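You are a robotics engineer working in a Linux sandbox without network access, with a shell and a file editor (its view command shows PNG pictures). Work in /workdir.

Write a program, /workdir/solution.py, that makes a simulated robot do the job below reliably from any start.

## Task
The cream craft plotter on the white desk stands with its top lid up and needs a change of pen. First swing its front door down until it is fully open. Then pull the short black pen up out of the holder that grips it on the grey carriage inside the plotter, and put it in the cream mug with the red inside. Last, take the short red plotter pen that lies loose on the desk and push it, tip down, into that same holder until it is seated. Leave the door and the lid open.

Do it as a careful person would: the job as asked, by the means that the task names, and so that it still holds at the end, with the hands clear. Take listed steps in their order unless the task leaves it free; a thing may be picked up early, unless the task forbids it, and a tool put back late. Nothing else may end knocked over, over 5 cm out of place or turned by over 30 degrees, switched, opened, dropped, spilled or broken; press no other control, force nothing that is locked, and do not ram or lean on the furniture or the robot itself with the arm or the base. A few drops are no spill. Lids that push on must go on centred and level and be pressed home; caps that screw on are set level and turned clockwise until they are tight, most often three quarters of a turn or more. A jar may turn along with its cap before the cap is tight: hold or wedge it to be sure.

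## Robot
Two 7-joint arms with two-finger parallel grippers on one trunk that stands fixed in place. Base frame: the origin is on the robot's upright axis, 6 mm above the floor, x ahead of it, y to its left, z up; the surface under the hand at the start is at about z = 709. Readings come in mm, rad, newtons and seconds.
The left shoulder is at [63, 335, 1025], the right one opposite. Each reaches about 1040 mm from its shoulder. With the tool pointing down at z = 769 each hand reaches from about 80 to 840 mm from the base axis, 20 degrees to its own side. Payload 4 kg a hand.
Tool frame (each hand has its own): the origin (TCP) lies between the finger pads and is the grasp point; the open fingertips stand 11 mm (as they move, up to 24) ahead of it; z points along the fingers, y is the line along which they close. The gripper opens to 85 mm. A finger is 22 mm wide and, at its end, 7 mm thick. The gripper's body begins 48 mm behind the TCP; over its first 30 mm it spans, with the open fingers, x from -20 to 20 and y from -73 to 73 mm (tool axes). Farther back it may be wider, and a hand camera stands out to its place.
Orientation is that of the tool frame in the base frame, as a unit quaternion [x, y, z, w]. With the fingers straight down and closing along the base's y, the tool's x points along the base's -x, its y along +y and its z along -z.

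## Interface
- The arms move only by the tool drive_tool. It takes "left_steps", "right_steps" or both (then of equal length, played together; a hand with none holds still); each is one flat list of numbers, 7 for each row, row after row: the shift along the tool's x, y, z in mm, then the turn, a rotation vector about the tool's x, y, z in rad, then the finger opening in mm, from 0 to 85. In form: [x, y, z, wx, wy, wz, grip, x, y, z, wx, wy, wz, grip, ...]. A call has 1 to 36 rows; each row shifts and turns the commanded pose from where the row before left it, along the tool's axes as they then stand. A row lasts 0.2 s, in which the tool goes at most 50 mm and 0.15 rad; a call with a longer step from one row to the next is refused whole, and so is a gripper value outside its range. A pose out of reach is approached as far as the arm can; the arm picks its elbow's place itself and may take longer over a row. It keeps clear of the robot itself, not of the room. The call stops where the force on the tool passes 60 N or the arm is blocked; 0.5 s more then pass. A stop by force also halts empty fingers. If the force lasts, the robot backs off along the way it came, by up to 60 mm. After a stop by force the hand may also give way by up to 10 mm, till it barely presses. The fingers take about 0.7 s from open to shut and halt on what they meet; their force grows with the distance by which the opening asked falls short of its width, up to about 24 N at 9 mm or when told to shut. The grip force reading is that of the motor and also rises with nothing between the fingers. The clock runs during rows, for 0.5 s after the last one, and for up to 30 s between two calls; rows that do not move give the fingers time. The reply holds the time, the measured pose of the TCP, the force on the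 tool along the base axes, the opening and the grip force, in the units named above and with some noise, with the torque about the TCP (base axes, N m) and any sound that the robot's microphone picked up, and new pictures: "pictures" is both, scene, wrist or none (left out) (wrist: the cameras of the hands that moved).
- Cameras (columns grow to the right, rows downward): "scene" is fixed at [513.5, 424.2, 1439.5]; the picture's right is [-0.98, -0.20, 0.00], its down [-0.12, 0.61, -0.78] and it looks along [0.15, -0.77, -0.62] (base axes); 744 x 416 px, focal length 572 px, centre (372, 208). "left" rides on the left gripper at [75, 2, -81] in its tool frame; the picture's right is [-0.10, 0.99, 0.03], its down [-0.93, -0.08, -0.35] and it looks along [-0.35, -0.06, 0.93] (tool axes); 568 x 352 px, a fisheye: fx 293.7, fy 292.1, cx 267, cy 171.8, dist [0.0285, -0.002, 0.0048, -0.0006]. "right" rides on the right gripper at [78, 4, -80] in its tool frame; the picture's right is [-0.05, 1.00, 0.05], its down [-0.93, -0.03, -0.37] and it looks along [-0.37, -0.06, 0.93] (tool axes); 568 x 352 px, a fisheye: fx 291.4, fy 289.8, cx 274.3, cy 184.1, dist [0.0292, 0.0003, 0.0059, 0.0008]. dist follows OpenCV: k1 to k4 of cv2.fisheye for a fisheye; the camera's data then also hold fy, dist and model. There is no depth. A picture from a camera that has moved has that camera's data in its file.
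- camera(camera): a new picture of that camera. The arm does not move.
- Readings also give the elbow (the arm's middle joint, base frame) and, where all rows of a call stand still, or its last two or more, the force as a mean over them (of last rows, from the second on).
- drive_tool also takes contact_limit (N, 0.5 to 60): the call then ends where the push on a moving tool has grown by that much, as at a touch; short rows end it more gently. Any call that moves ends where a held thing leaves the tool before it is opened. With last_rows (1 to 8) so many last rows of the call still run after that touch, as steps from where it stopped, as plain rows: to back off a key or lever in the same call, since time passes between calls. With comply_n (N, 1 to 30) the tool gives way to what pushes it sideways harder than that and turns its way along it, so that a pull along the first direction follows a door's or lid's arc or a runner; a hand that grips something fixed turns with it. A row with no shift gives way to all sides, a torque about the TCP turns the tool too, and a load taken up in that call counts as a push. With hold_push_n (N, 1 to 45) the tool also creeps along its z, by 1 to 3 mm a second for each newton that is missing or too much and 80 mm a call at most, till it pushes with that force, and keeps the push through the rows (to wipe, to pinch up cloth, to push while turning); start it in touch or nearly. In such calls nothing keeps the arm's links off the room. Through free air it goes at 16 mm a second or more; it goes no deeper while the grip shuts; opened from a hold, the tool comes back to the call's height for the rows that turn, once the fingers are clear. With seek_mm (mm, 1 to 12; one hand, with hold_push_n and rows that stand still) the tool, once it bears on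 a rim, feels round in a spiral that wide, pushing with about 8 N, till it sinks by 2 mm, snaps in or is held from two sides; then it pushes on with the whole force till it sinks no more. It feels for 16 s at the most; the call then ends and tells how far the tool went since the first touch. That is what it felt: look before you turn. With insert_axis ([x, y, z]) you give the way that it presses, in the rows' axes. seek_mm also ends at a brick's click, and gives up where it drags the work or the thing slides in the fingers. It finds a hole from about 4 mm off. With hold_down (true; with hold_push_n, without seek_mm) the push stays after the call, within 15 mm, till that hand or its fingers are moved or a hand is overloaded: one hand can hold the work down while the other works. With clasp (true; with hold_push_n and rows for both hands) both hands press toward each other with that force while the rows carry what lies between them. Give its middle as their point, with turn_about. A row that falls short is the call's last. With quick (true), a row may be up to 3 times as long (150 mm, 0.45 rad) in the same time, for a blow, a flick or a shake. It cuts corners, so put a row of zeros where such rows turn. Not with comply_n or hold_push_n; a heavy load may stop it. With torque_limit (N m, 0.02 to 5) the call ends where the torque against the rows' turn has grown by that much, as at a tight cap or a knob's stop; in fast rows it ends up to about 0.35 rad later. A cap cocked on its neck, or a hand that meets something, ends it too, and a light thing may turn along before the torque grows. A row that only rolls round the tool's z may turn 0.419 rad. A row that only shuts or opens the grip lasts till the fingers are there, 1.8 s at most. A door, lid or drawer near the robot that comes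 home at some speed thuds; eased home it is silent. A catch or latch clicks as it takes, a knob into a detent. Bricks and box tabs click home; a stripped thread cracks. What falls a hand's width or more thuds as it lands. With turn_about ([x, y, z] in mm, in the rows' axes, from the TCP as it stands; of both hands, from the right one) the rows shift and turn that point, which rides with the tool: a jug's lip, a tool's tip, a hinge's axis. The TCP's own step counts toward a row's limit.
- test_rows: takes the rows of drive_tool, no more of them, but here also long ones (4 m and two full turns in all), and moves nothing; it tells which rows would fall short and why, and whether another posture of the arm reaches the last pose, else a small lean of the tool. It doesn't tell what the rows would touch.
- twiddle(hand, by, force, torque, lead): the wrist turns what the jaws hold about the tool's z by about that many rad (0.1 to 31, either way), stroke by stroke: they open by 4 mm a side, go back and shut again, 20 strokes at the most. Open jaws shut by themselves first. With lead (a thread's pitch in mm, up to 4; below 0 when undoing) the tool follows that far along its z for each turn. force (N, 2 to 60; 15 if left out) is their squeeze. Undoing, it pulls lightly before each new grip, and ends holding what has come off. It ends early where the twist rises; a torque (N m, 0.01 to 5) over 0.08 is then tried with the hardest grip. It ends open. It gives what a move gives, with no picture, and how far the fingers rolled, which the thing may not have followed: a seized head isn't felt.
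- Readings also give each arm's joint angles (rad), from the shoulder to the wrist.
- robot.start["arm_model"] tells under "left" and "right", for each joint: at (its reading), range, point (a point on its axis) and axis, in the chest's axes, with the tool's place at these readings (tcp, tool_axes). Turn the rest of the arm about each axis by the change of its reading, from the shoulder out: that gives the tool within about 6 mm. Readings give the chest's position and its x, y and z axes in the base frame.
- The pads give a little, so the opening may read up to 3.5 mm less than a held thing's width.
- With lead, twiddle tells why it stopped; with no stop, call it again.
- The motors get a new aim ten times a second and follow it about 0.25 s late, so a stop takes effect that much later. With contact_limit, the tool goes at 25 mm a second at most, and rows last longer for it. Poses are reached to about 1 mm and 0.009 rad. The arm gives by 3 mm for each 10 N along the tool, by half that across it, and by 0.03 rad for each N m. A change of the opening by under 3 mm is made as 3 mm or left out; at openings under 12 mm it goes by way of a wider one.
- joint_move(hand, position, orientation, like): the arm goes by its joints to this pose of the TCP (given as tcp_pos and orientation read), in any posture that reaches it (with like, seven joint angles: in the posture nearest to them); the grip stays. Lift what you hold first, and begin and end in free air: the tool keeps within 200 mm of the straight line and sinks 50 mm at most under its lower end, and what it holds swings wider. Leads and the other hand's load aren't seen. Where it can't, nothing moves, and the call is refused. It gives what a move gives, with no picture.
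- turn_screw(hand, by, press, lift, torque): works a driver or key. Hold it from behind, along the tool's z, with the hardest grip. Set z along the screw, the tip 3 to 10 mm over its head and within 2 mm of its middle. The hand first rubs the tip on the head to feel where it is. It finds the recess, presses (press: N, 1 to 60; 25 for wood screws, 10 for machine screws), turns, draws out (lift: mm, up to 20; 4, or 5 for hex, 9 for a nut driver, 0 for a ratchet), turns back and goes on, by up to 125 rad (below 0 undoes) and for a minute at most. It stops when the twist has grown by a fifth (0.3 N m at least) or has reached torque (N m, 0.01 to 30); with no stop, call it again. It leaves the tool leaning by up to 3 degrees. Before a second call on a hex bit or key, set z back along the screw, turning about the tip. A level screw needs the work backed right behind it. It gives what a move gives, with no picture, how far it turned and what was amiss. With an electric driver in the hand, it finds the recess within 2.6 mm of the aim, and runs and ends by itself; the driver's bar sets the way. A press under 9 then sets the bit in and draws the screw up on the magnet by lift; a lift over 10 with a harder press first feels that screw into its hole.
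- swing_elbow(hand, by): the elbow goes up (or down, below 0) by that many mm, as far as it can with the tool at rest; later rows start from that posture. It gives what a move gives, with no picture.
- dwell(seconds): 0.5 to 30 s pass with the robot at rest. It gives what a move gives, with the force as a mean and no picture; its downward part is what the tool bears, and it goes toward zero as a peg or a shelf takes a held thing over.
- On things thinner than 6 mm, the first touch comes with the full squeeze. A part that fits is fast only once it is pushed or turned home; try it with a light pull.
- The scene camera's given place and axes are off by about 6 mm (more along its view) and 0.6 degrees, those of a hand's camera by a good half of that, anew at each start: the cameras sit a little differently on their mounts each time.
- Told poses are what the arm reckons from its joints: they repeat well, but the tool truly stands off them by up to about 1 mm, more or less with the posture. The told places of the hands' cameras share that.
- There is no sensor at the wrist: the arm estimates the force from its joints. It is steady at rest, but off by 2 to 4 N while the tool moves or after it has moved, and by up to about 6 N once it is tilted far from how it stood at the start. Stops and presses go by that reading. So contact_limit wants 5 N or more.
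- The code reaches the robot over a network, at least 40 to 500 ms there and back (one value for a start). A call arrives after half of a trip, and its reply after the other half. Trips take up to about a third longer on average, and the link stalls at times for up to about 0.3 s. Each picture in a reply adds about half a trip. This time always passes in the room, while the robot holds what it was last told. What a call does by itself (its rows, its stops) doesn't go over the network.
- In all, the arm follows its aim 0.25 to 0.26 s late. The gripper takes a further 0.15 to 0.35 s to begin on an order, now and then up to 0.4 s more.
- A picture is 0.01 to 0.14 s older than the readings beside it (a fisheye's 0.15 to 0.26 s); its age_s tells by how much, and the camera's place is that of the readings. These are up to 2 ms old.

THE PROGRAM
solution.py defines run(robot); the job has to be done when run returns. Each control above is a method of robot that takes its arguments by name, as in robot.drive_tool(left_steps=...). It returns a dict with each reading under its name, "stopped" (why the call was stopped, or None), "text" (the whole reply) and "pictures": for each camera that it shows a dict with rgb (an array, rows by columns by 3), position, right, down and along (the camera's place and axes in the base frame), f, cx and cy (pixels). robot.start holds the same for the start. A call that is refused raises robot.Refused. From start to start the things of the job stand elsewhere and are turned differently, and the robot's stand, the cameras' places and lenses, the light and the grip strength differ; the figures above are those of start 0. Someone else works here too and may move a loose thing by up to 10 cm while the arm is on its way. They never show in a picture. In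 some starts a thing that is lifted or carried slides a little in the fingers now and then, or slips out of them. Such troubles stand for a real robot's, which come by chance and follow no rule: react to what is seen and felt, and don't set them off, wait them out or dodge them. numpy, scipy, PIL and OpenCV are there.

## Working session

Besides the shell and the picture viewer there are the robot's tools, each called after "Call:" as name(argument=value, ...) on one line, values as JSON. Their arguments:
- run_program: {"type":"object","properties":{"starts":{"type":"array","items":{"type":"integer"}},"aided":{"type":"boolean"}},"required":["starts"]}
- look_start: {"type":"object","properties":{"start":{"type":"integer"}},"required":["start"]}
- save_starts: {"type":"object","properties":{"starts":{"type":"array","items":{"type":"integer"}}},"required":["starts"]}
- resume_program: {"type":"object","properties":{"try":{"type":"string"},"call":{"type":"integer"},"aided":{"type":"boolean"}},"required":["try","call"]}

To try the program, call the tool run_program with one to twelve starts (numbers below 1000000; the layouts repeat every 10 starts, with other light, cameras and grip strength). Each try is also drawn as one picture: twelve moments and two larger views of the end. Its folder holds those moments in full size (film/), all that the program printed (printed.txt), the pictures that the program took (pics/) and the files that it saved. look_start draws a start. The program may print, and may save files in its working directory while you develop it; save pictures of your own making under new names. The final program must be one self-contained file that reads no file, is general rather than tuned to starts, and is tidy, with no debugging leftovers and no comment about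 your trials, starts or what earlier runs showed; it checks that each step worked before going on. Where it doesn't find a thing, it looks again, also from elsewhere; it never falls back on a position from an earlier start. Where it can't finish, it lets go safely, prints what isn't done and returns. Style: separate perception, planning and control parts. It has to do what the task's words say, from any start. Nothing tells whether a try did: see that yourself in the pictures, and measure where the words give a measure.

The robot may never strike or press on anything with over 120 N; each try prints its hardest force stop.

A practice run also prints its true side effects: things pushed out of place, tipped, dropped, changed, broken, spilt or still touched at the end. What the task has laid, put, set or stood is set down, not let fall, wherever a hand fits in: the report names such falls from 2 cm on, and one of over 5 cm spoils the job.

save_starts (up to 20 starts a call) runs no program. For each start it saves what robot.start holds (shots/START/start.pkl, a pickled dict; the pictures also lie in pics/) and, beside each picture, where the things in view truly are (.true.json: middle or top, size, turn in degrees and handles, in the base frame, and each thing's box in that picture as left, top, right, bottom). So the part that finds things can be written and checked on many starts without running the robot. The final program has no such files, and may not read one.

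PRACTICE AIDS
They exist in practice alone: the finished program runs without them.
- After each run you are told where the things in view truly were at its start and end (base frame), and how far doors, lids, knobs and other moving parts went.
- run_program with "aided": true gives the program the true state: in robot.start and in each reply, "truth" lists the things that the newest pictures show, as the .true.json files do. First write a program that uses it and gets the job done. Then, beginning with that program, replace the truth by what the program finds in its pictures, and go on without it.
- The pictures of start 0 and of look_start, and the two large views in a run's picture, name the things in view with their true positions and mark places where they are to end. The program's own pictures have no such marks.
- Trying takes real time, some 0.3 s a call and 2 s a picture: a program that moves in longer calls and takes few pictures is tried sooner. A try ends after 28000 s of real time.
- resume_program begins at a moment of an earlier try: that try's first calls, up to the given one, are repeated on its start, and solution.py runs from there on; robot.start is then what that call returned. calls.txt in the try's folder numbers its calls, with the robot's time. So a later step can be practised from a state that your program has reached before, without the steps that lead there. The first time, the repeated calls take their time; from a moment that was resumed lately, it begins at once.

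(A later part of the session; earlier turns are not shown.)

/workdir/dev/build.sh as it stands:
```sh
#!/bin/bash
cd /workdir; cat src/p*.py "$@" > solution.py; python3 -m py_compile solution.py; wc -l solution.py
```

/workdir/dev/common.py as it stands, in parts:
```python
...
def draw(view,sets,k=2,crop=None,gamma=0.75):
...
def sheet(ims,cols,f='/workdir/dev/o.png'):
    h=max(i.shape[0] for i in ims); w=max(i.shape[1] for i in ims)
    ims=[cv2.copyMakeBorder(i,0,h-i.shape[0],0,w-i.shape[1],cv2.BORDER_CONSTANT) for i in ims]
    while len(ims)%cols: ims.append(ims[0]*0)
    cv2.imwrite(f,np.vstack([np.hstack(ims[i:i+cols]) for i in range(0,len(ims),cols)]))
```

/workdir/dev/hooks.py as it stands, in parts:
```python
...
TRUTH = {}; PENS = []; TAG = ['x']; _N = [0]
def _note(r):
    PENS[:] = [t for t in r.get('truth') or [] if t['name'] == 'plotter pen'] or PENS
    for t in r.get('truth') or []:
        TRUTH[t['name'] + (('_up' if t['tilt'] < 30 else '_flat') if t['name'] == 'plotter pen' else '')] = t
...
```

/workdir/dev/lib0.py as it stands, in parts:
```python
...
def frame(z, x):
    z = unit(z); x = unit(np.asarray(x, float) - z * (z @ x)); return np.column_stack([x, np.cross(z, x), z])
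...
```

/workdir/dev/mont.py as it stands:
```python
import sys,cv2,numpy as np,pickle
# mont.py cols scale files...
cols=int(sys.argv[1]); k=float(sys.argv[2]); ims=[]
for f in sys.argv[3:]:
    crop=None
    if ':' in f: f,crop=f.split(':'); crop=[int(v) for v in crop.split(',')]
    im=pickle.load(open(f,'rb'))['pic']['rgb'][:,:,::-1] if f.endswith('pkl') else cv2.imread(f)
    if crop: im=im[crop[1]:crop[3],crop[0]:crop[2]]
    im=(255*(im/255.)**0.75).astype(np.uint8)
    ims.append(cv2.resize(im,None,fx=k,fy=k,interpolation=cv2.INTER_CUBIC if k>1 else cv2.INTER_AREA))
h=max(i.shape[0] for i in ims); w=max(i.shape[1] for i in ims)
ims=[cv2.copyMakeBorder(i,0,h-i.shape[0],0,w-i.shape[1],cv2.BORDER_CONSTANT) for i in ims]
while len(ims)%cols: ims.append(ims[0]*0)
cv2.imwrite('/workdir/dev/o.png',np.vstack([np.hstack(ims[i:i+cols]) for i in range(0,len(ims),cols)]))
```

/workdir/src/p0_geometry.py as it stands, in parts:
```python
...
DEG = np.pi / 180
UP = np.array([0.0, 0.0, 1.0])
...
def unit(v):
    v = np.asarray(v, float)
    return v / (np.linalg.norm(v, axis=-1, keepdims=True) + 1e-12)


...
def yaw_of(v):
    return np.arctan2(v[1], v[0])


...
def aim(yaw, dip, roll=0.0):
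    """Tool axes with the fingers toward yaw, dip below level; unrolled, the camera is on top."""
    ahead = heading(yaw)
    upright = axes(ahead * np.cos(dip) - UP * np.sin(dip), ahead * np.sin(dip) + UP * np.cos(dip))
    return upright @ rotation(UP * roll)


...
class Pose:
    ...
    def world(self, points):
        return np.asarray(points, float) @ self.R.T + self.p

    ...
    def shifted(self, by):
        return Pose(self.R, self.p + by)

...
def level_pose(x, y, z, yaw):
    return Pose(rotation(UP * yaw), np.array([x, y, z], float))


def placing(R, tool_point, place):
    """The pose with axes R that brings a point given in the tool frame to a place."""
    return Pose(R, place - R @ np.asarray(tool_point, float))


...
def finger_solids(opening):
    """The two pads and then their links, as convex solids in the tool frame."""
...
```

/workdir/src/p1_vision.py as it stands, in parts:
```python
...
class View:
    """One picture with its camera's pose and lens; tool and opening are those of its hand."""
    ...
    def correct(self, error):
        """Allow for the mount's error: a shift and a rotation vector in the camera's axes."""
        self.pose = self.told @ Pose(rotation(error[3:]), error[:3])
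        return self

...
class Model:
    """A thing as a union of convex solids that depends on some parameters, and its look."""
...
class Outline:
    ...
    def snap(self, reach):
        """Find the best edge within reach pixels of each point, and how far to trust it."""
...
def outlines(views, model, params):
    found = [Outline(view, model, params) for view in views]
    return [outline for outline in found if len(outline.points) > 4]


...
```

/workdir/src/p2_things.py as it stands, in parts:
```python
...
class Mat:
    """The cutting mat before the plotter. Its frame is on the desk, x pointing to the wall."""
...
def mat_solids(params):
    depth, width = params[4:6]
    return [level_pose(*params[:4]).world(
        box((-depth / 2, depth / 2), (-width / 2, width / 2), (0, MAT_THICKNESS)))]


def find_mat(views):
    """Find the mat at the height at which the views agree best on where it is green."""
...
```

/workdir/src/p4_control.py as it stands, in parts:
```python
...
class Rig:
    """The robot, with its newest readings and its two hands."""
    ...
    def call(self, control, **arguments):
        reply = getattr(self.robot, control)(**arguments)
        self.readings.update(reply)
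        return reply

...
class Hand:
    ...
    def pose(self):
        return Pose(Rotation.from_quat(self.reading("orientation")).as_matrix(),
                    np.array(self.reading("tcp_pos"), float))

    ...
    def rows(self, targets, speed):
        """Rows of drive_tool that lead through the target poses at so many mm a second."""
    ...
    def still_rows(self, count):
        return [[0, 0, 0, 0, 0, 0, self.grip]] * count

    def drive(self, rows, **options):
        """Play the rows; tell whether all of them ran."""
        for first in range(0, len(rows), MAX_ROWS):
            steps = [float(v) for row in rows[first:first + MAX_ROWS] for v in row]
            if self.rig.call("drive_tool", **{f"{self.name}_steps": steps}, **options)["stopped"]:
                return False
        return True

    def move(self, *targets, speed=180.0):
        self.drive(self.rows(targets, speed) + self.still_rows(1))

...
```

```bash
cd /workdir
cut -c1-230 runs/007_start8/printed.txt | grep -v ' pic ' | sed -n 12,24p; tail -2 runs/007_start8/printed.txt | cut -c1-500; grep -h -e skip -e '!!' runs/007_start*/printed.txt | cut -c1-200; cd runs/007_start8; ls film; python3 ../../dev/mont.py 2 0.9 film/0[3-6]*
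```

```text
  #12 t=23 l move<see p=[749.7, 143.6, 951.6] F=[-2.7, 4.6, 1.2] o=85.2 ez=1260 q=[1.1, 1.0, 1.0, 1.8, 0.0, -0.3, -0.9]
plotter reach 473 err [-0.88 -1.36  0.39] [-0.2   0.19 -0.43]
  #14 t=26 l move p=[862.8, 160.4, 888.8] F=[-1.0, 2.4, 3.0] o=0.0 ez=1266 q=[0.3, 1.0, 0.1, 1.1, 0.2, 0.4, -0.4]
  #15 t=33 l move p=[791.2, 146.9, 838.2] F=[-0.6, 2.8, 2.5] o=0.0 ez=1281 q=[0.5, 0.9, 0.3, 1.5, 0.2, -0.0, -0.6] !! stops so far: 1 !! stopped in row 27 (left hand): the arm was blocked; the commanded pose is now the measured on
  #16 t=35 l move p=[791.1, 146.3, 918.5] F=[-0.8, 2.1, 1.4] o=85.2 ez=1325 q=[0.5, 0.8, 0.3, 1.5, 0.2, 0.2, -0.6] !! stops so far: 1
  #17 t=37 l move<see p=[702.5, 139.0, 919.3] F=[0.0, 2.2, 1.0] o=85.2 ez=1276 q=[1.1, 0.9, 1.0, 1.9, -0.1, -0.2, -0.8] !! stops so far: 1
open reach 443 err [ 0.1  -0.38 -0.46] [ 0.13  0.12 -0.04]
  #19 t=40 l move<see p=[764.4, 26.1, 871.5] F=[0.7, 3.8, 2.4] o=85.2 ez=1146 q=[1.2, 1.3, 1.1, 1.5, -0.3, -0.0, -0.9] !! stops so far: 1
pen reach 548 err [ 0.18  0.14 -0.03] [-0.15  0.06  0.15]
  #21 t=42 l move<see p=[805.0, 66.8, 824.7] F=[-2.6, 3.1, 5.7] o=85.2 ez=1190 q=[0.7, 1.2, 0.7, 1.6, 0.4, -0.8, -0.8] !! stops so far: 1
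pen reach 518 err [-0.55 -0.26  0.78] [ 0.55 -0.21  0.07]
  #23 t=45 l move<see p=[815.1, 37.8, 831.7] F=[4.6, 16.9, 52.1] o=86.8 ez=1007 q=[1.2, 1.6, 1.2, 1.5, -0.5, -0.4, -0.9] !! stops so far: 1
pen reach 569 err [ 8.87  1.92 40.47] [-2.45  0.05  2.25]
{'stopped': None, 'text': 'left hand would fall short: row 3, 4, 5, 6, 7, 8, 9, 10, 11, 12, 13 (row 3: joint 4 at its end (1 is at the shoulder); short by 18.0 mm and 0.0 rad; no clear posture reaches the last pose from here)', 'left hand would fall short': 'row 3, 4, 5, 6, 7, 8, 9, 10, 11, 12, 13 (row 3: joint 4 at its end (1 is at the shoulder); short by 18.0 mm and 0.0 rad; no clear posture reaches the last pose from here)', 'truth': [{'name': 'plotter front door', 'centre': [774.0, 114.0, 77
{'stopped': None, 'text': 'every row is in reach', 'every row is in reach': '', 'truth': [{'name': 'plotter front door', 'centre': [774.0, 114.0, 775.0], 'handles': [[766.0, 109.0, 819.0]], 'moves': 'turns', 'axis': [0.41, -0.91, 0.0], 'pivot': [777.0, 109.0, 727.0], 'now': 0.0, 'shut_open': [0.0, 88.0]}, {'name': 'plotter pen', 'centre': [882.0, 21.0, 777.0], 'size': [17.0, 17.0, 81.0], 'yaw': -66.0, 'tilt': 0, 'foot_top_z': [736.0, 817.0]}, {'name': 'heart mug', 'centre': [646.0, -144.0, 757.0
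skip red 727.6403747447536
  #2 t=13 l move<see p=[537.8, 215.0, 958.8] F=[-0.2, -1.2, -0.2] o=85.1 ez=1069 q=[1.0, 1.5, 2.3, 1.6, -1.4, 2.0, -3.1] !! left hand out of reach, approached as far as the arm can: row 15 (row 15: jo
skip survey 765.9056496515448
skip survey 740.4298823220091
skip pen 780.0510918543011
skip pen 775.2584111585691
skip pen 737.8668649883502
  #10 t=18 l move<see p=[577.9, 212.5, 923.9] F=[1.9, 1.2, -1.3] o=85.1 ez=1234 q=[1.2, 1.0, 1.2, 2.5, 0.2, -1.2, -1.0] !! left hand out of reach, approached as far as the arm can: row 5 (row 5: joint
  #15 t=33 l move p=[791.2, 146.9, 838.2] F=[-0.6, 2.8, 2.5] o=0.0 ez=1281 q=[0.5, 0.9, 0.3, 1.5, 0.2, -0.0, -0.6] !! stops so far: 1 !! stopped in row 27 (left hand): the arm was blocked; the command
  #16 t=35 l move p=[791.1, 146.3, 918.5] F=[-0.8, 2.1, 1.4] o=85.2 ez=1325 q=[0.5, 0.8, 0.3, 1.5, 0.2, 0.2, -0.6] !! stops so far: 1
  #17 t=37 l move<see p=[702.5, 139.0, 919.3] F=[0.0, 2.2, 1.0] o=85.2 ez=1276 q=[1.1, 0.9, 1.0, 1.9, -0.1, -0.2, -0.8] !! stops so far: 1
  #19 t=40 l move<see p=[764.4, 26.1, 871.5] F=[0.7, 3.8, 2.4] o=85.2 ez=1146 q=[1.2, 1.3, 1.1, 1.5, -0.3, -0.0, -0.9] !! stops so far: 1
  #21 t=42 l move<see p=[805.0, 66.8, 824.7] F=[-2.6, 3.1, 5.7] o=85.2 ez=1190 q=[0.7, 1.2, 0.7, 1.6, 0.4, -0.8, -0.8] !! stops so far: 1
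  #23 t=45 l move<see p=[815.1, 37.8, 831.7] F=[4.6, 16.9, 52.1] o=86.8 ez=1007 q=[1.2, 1.6, 1.2, 1.5, -0.5, -0.4, -0.9] !! stops so far: 1
  #25 t=48 l move<see p=[814.9, 38.1, 825.3] F=[-2.8, 3.7, 5.0] o=85.6 ez=1182 q=[0.9, 1.2, 0.7, 1.4, 0.0, -0.2, -0.8] !! stops so far: 2, the hardest at 62 N !! stopped in row 5 (left hand): the forc
  #27 t=50 l move p=[716.7, 26.9, 903.9] F=[-1.8, 3.7, 1.5] o=85.2 ez=1262 q=[1.1, 1.0, 0.9, 1.8, -0.0, -0.2, -0.8] !! stops so far: 2, the hardest at 62 N
  #28 t=53 l move<see p=[533.6, -84.0, 984.9] F=[-0.8, 2.4, 1.7] o=85.2 ez=1383 q=[1.4, 0.5, 0.8, 2.0, 0.2, -0.2, -0.6] !! stops so far: 2, the hardest at 62 N
  #30 t=56 l move<see p=[600.7, -133.6, 929.3] F=[-0.8, 1.1, 1.8] o=85.2 ez=1327 q=[1.1, 0.8, 0.4, 1.3, 0.1, 0.6, -0.7] !! stops so far: 2, the hardest at 62 N
skip red 750.9849055370524
  #32 t=60 l move<see p=[527.8, -201.5, 847.3] F=[-0.6, 2.1, 3.7] o=85.2 ez=1247 q=[1.0, 1.0, 0.5, 1.0, -0.7, 1.1, -2.2] !! stops so far: 2, the hardest at 62 N
  #34 t=63 l move<see p=[534.5, -249.1, 786.5] F=[-0.9, 1.0, 2.2] o=85.2 ez=1202 q=[1.0, 1.1, 0.4, 0.9, -0.7, 1.0, -2.1] !! stops so far: 2, the hardest at 62 N
00_0s.png
01_6s.png
02_14s.png
03_20s.png
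04_26s.png
05_33s.png
06_40s.png
07_45s.png
08_50s.png
09_56s.png
10_61s.png
11_65s.png
```

View /workdir/dev/o.png

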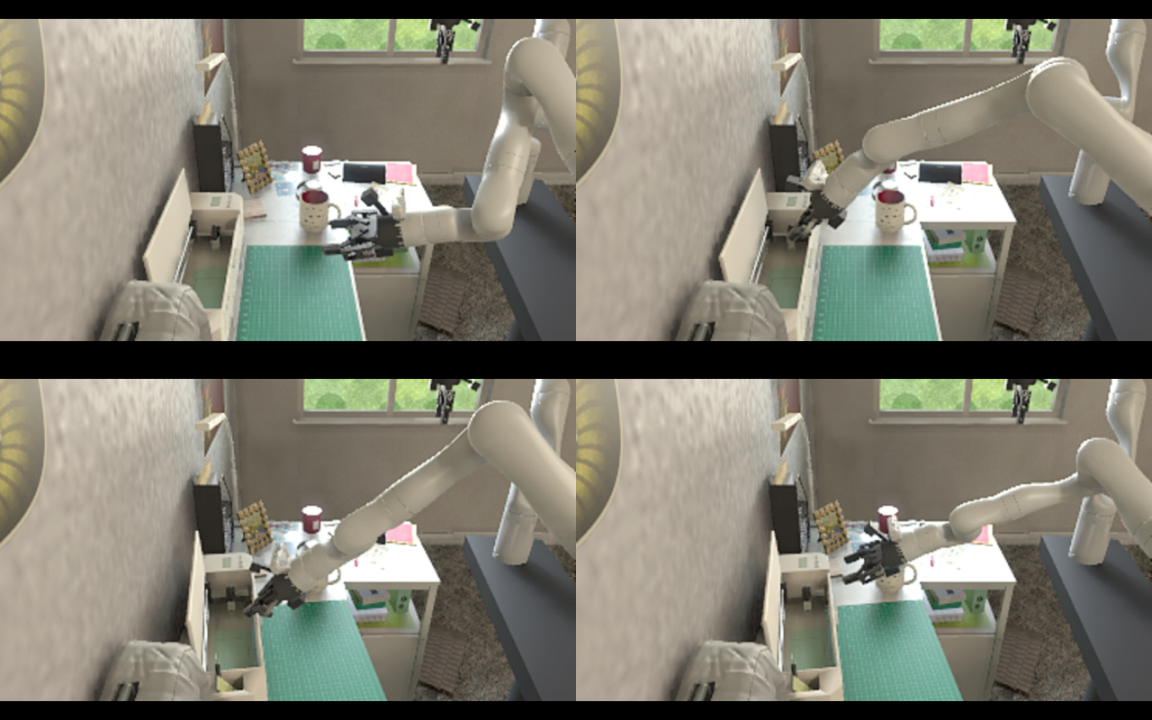

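```bash
cd /workdir
cat > dev/door1.py <<'E'
def run(robot):
    Rig.call = _call
    rig = Rig(robot); L, Rh = rig.hands; _note(robot.start); T = TRUTH
    D = T['plotter front door']; a = -unit(D['axis']); n = np.cross(a, UP); P = np.array(D['pivot']); top = 2*(D['centre'][2]-P[2]); yaw = yaw_of(n)
    R = aim(yaw - 8*DEG, 62*DEG); c = [-11, 0, 24]; L.grip = 0
    L.move(Pose(R, L.pose.p + [100, 0, 0]))
    L.move(placing(R, c, P + 22*n + (top+40)*UP)); L.move(placing(R, c, P + 22*n + (top-20)*UP), speed=60)
    _note(rig.call('camera', camera='left'))
    for i in range(16):
        L.drive(L.rows([L.pose.shifted(-2*n)], 10) + L.still_rows(3)); _note(rig.readings); D = T['plotter front door']
        print(i, '%.1f' % ((L.pose.world(c) - P) @ n), rig.readings['left_mean force'], D['now'], np.array(D['pivot']) - P)
E
dev/build.sh dev/hooks.py dev/door1.py
```

```text
575 solution.py
```

Call:
run_program(starts=[8], aided=true)

```text
start 8: the program ran to its end; ended at 40 s after 20 calls; force stops 0; side effects: plotter door is still touched; picture: runs/008_start8/film.png
truly, at the start (base frame, mm): plotter front door middle [839.0, 161.0, 775.0], turned to 0.0 degrees (shut 0.0, open 88.0); plotter pen middle [915.0, 41.0, 777.0], turned -83.0 degrees; heart mug middle [646.0, -144.0, 757.0], turned 165.0 degrees; plotter pen middle [538.0, -282.0, 716.0], turned 7.0 degrees; pen holder top [915.0, 41.0, 736.0], turned -83.0 degrees; store flyer middle [444.0, -328.0, 709.0], its own corners [[452.0, -247.0, 708.0], [371.0, -363.0, 708.0], [436.0, -409.0, 708.0], [517.0, -293.0, 708.0]], 100% lying open; birthday coupon middle [474.0, -356.0, 711.0], its own corners [[468.0, -294.0, 709.0], [422.0, -389.0, 710.0], [481.0, -418.0, 714.0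], [527.0, -323.0, 708.0]], 100% lying open; receipt middle [451.0, -354.0, 709.0], its own corners [[444.0, -299.0, 709.0], [409.0, -391.0, 709.0], [458.0, -410.0, 708.0], [493.0, -318.0, 709.0]], 100% lying open; headphone cord middle [588.0, -323.0, 710.0]; glasses case flap middle [511.0, -467.0, 752.0], turned to -0.0 degrees (shut 0.0, open 140.0); headphones middle [695.0, -315.0, 721.0], turned -87.0 degrees; grid craft mat middle [683.0, 161.0, 709.0], turned -83.0 degrees; glasses case middle [511.0, -458.0, 731.0], turned -90.0 degrees; headphone jack plug middle [615.0, -413.0, 711.0], turned -103.0 degrees; mint box middle [616.0, -462.0, 714.0], turned -51.0 degrees; candle lid middle [700.0, -493.0, 783.0], turned -145.0 degrees
truly, at the end (base frame, mm): plotter front door middle [823.0, 157.0, 775.0], turned to 0.1 degrees (shut 0.0, open 88.0); plotter pen middle [904.0, 40.0, 777.0], turned -81.0 degrees; heart mug middle [646.0, -144.0, 757.0], turned 165.0 degrees; plotter pen middle [538.0, -282.0, 716.0], turned 7.0 degrees; pen holder top [904.0, 40.0, 736.0], turned -81.0 degrees; craft plotter middle [895.0, 158.0, 772.0], turned -81.0 degrees; plotter lid middle [952.0, 178.0, 897.0], turned to 92.0 degrees (shut 0.0, open 92.0); plotter pen holder middle [904.0, 40.0, 763.0], slid to -0.0 (shut 0.0, open 8.0); plotter slider middle [907.0, 18.0, 779.0], slid to -0.0 (shut -33.0, open 33.0); plotter carriage middle [943.0, 22.0, 782.0], slid to 0.0 (shut 0.0, open 273.0); plotter power key middle [883.0, -30.0, 837.0], slid to -0.0 (shut 0.0, open 2.0); grid craft mat middle [683.0, 161.0, 709.0], turned -83.0 degrees; plotter heart key middle [886.0, -51.0, 837.0], slid to -0.0 (shut 0.0, open 2.0); weeding pick middle [876.0, 365.0,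 827.0], turned -91.0 degrees; vinyl scraper card middle [853.0, 377.0, 813.0], turned -81.0 degrees; store flyer middle [444.0, -328.0, 709.0], its own corners [[452.0, -247.0, 708.0], [371.0, -363.0, 708.0], [436.0, -409.0, 708.0], [517.0, -293.0, 708.0]], 100% lying open
truly, parts that move: plotter front door turns from 0 (shut) to 88 (open) degrees: 0 at the start, 0 to 0.3 on the way, 0.1 at the end; glasses case flap turns from 0 (shut) to 140 (open) degrees: -0 at the start, -0 to -0 on the way, -0 at the end; plotter lid turns from 0 (shut) to 92 (open) degrees: 92 at the start, 92 to 92 on the way, 92 at the end; plotter pen holder slides from 0 (shut) to 8 (open) mm: -0 at the start, -0 to -0 on the way, -0 at the end; plotter slider slides from -33 (shut) to 33 (open) mm: 0 at the start, 0 to 0 on the way, -0 at the end; plotter power key slides from 0 (shut) to 2 (open) mm: -0 at the start, -0 to -0 on the way, -0 at the end; plotter carriage slides from 0 (shut) to 273 (open) mm: 0 at the start, 0 to 0 on the way, 0 at the end; plotter heart key slides from 0 (shut) to 2 (open) mm: -0 at the start, -0 to -0 on the way, -0 at the end
0 20.2 [-0.94, 2.24, 1.56] 0.0 [0. 0. 0.]
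1 18.3 [0.15, 2.24, 0.76] 0.0 [0. 0. 0.]
2 16.5 [1.11, 2.19, 1.89] 0.0 [0. 0. 0.]
3 16.4 [5.26, 1.92, 0.96] 0.1 [0. 0. 0.]
4 16.3 [9.67, 1.44, -0.13] 0.1 [0. 0. 0.]
5 16.2 [13.76, 1.05, -1.02] 0.2 [0. 0. 0.]
6 16.1 [15.43, 1.71, -0.96] 0.2 [0. 0. 0.]
7 15.9 [19.88, 1.21, -2.26] 0.2 [0. 0. 0.]
8 15.3 [23.4, 1.23, -2.61] 0.3 [0. 0. 0.]
9 12.9 [18.13, 3.48, 0.02] 0.2 [-1.  0.  0.]
10 13.0 [22.81, 3.39, -1.57] 0.3 [-1.  0.  0.]
11 10.5 [22.96, 3.13, -0.92] 0.3 [-3.  0.  0.]
12 9.0 [23.21, 2.6, -1.35] 0.3 [-5. -1.  0.]
13 -2.1 [7.88, 3.25, 4.29] 0.1 [-16.  -4.   0.]
14 -2.2 [8.59, 2.47, 4.21] 0.1 [-16.  -4.   0.]
15 -2.2 [12.71, 2.1, 3.07] 0.1 [-16.  -4.   0.]
```

```bash
cd /workdir
cat >> src/p2_things.py <<'E'
def calibrate(views, mat):
    """Fit the mat and the error of a hand camera's mount to that hand's views of the mat.

    Returns the mat, the error, and the share of the mat's outline that lies on an edge.
    """
    model = Model(mat_solids, greenness, 0.1, spacing=5)
    prior = np.concatenate([mat.params, np.zeros(7)])
    spread = np.array([30, 30, 30, 0.1, 30, 30] + [3.5] * 3 + [0.006] * 3 + [0.5])
    scaled = np.zeros(len(prior))

    def misses(x):
        params = prior + x * spread
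        for view in views:
            view.correct(params[6:12])
        halo = params[12]
        return np.concatenate([outline.misses(mat_solids(params)[0]) for outline in found]) + halo

    def residuals(x):
        miss = misses(x) / (reach / 4)
        return np.concatenate([trust * np.sign(miss) * np.sqrt(np.log1p(miss**2)), 2 * x])

    for reach in (24, 16, 8, 4, 2, 2):
        found = outlines(views, model, prior + scaled * spread)
        if not found:
            return mat, np.zeros(6), 0.0
        for outline in found:
            outline.snap(reach)
        trust = np.concatenate([outline.trust for outline in found])
        scaled = least_squares(residuals, scaled, max_nfev=15).x
        on_edge = np.mean((abs(misses(scaled)) < 1.5) & (trust >= 0.5))
    params = prior + scaled * spread
    return Mat(level_pose(*params[:4]), *params[4:6]), params[6:12], on_edge


E
cat >> dev/common.py <<'E'
def load(f,err=None):
    d=pickle.load(open(f,'rb')); c=d['cam']; s=d['state']
    v=View(d['pic']) if c=='scene' else View(d['pic'],Pose(Rotation.from_quat(s[c+'_orientation']).as_matrix(),np.array(s[c+'_tcp_pos'])),s[c+'_opening'])
    if err is None: err=d.get('err')
    if err is not None and c!='scene': v.correct(err)
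    v.T=d['T']; v.d=d; v.cam=c; v.file=f; return v
def loads(run,tag,err=None): return [load(f,err) for f in sorted(glob.glob(f'{run}/v*_{tag}.pkl'))]
def start_views(run):
    st=pickle.load(open(run+'/start.pkl','rb'))
    return [View(p,*(() if c=='scene' else (Pose(Rotation.from_quat(st[c+'_orientation']).as_matrix(),np.array(st[c+'_tcp_pos'])),st[c+'_opening']))) for c,p in st['pictures'].items()]
def runs(pat): return sorted(glob.glob('/workdir/runs/'+pat),key=lambda r:(r.split('_start')[0],int(r.split('start')[-1].split('_')[0])))
E
cat > dev/t.py <<'E'
from common import *
C={}
for r in runs('007_*'):
    m=find_mat(start_views(r)); V=loads(r,'survey'); t=time.time()
    m2,e,q=calibrate(V,m); T=V[-1].T; M=T['grid craft mat']
    print(r[-6:],len(V),'%.2f'%q,e[:3],e[3:]/DEG,'mat err',m2.frame.p+[0,0,1]-M['centre'],np.array([m2.width,m2.depth])-M['size'][:2],'%.1fs'%(time.time()-t),T.get('craft plotter',{}).get('size'))
    C[r]=(m2,e)
pickle.dump({r:(m.params,e) for r,(m,e) in C.items()},open('cal.pkl','wb'))
ims=[]
for r in list(C)[:6]:
    v=loads(r,'survey',C[r][1])[2]
    t=np.linspace(0,1,12)[:,None,None]; S=finger_solids(v.opening)
    pts=np.vstack([(s[[0,2,4,6,0,1,4,5,0,1,2,3]]*t+s[[1,3,5,7,2,3,6,7,4,5,6,7]]*(1-t)).reshape(-1,3) for s in S[:2]])
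    ims.append(np.hstack([draw(v,[v.tool.world(pts)],2.5,(v.tool.world([0,y,-8]),100,100),0.6) for y in (-46,46)]))
sheet(ims,3)
E
cd dev; python3 t.py
```

```text
start0 5 1.00 [ 0.92 -2.05  0.24] [-0.19  0.1  -0.04] mat err [-0.31 -0.24  0.94] [-5.5  -3.84] 0.2s [513.0, 151.0, 130.0]
start1 5 1.00 [0.91 1.37 1.94] [ 0.06 -0.39 -0.23] mat err [ 0.29  0.15 -1.  ] [0.2 0.3] 0.2s [497.0, 146.0, 126.0]
start2 5 1.00 [-1.66 -0.9   0.94] [-0.09 -0.04  0.12] mat err [ 0.39 -0.03  0.24] [-1.19 -1.53] 0.2s [524.0, 154.0, 133.0]
start4 5 1.00 [ 2.32 -2.83 -3.18] [ 0.15 -0.   -0.39] mat err [ 0.65  1.96 -1.01] [ 0.35 -0.74] 0.2s [510.0, 150.0, 129.0]
start5 5 1.00 [-1.56 -0.78  2.99] [-0.25  0.03  0.54] mat err [ 1.56  1.38 -1.74] [3.27 1.25] 0.2s [516.0, 152.0, 131.0]
start6 3 1.00 [-1.78 -2.06  0.83] [ 0.1   0.15 -0.1 ] mat err [ 0.8  -1.6  -1.57] [ 0.66 -0.02] 0.1s [510.0, 150.0, 129.0]
start7 5 1.00 [-3.28 -0.04  0.49] [-0.13  0.09 -0.65] mat err [ 0.02 -0.39  0.44] [-3.06 -2.34] 0.2s [510.0, 150.0, 129.0]
start8 5 1.00 [-3.15 -2.49  2.47] [-0.13  0.    0.08] mat err [ 1.39  0.32 -0.5 ] [-0.64 -1.77] 0.2s [506.0, 149.0, 128.0]
```

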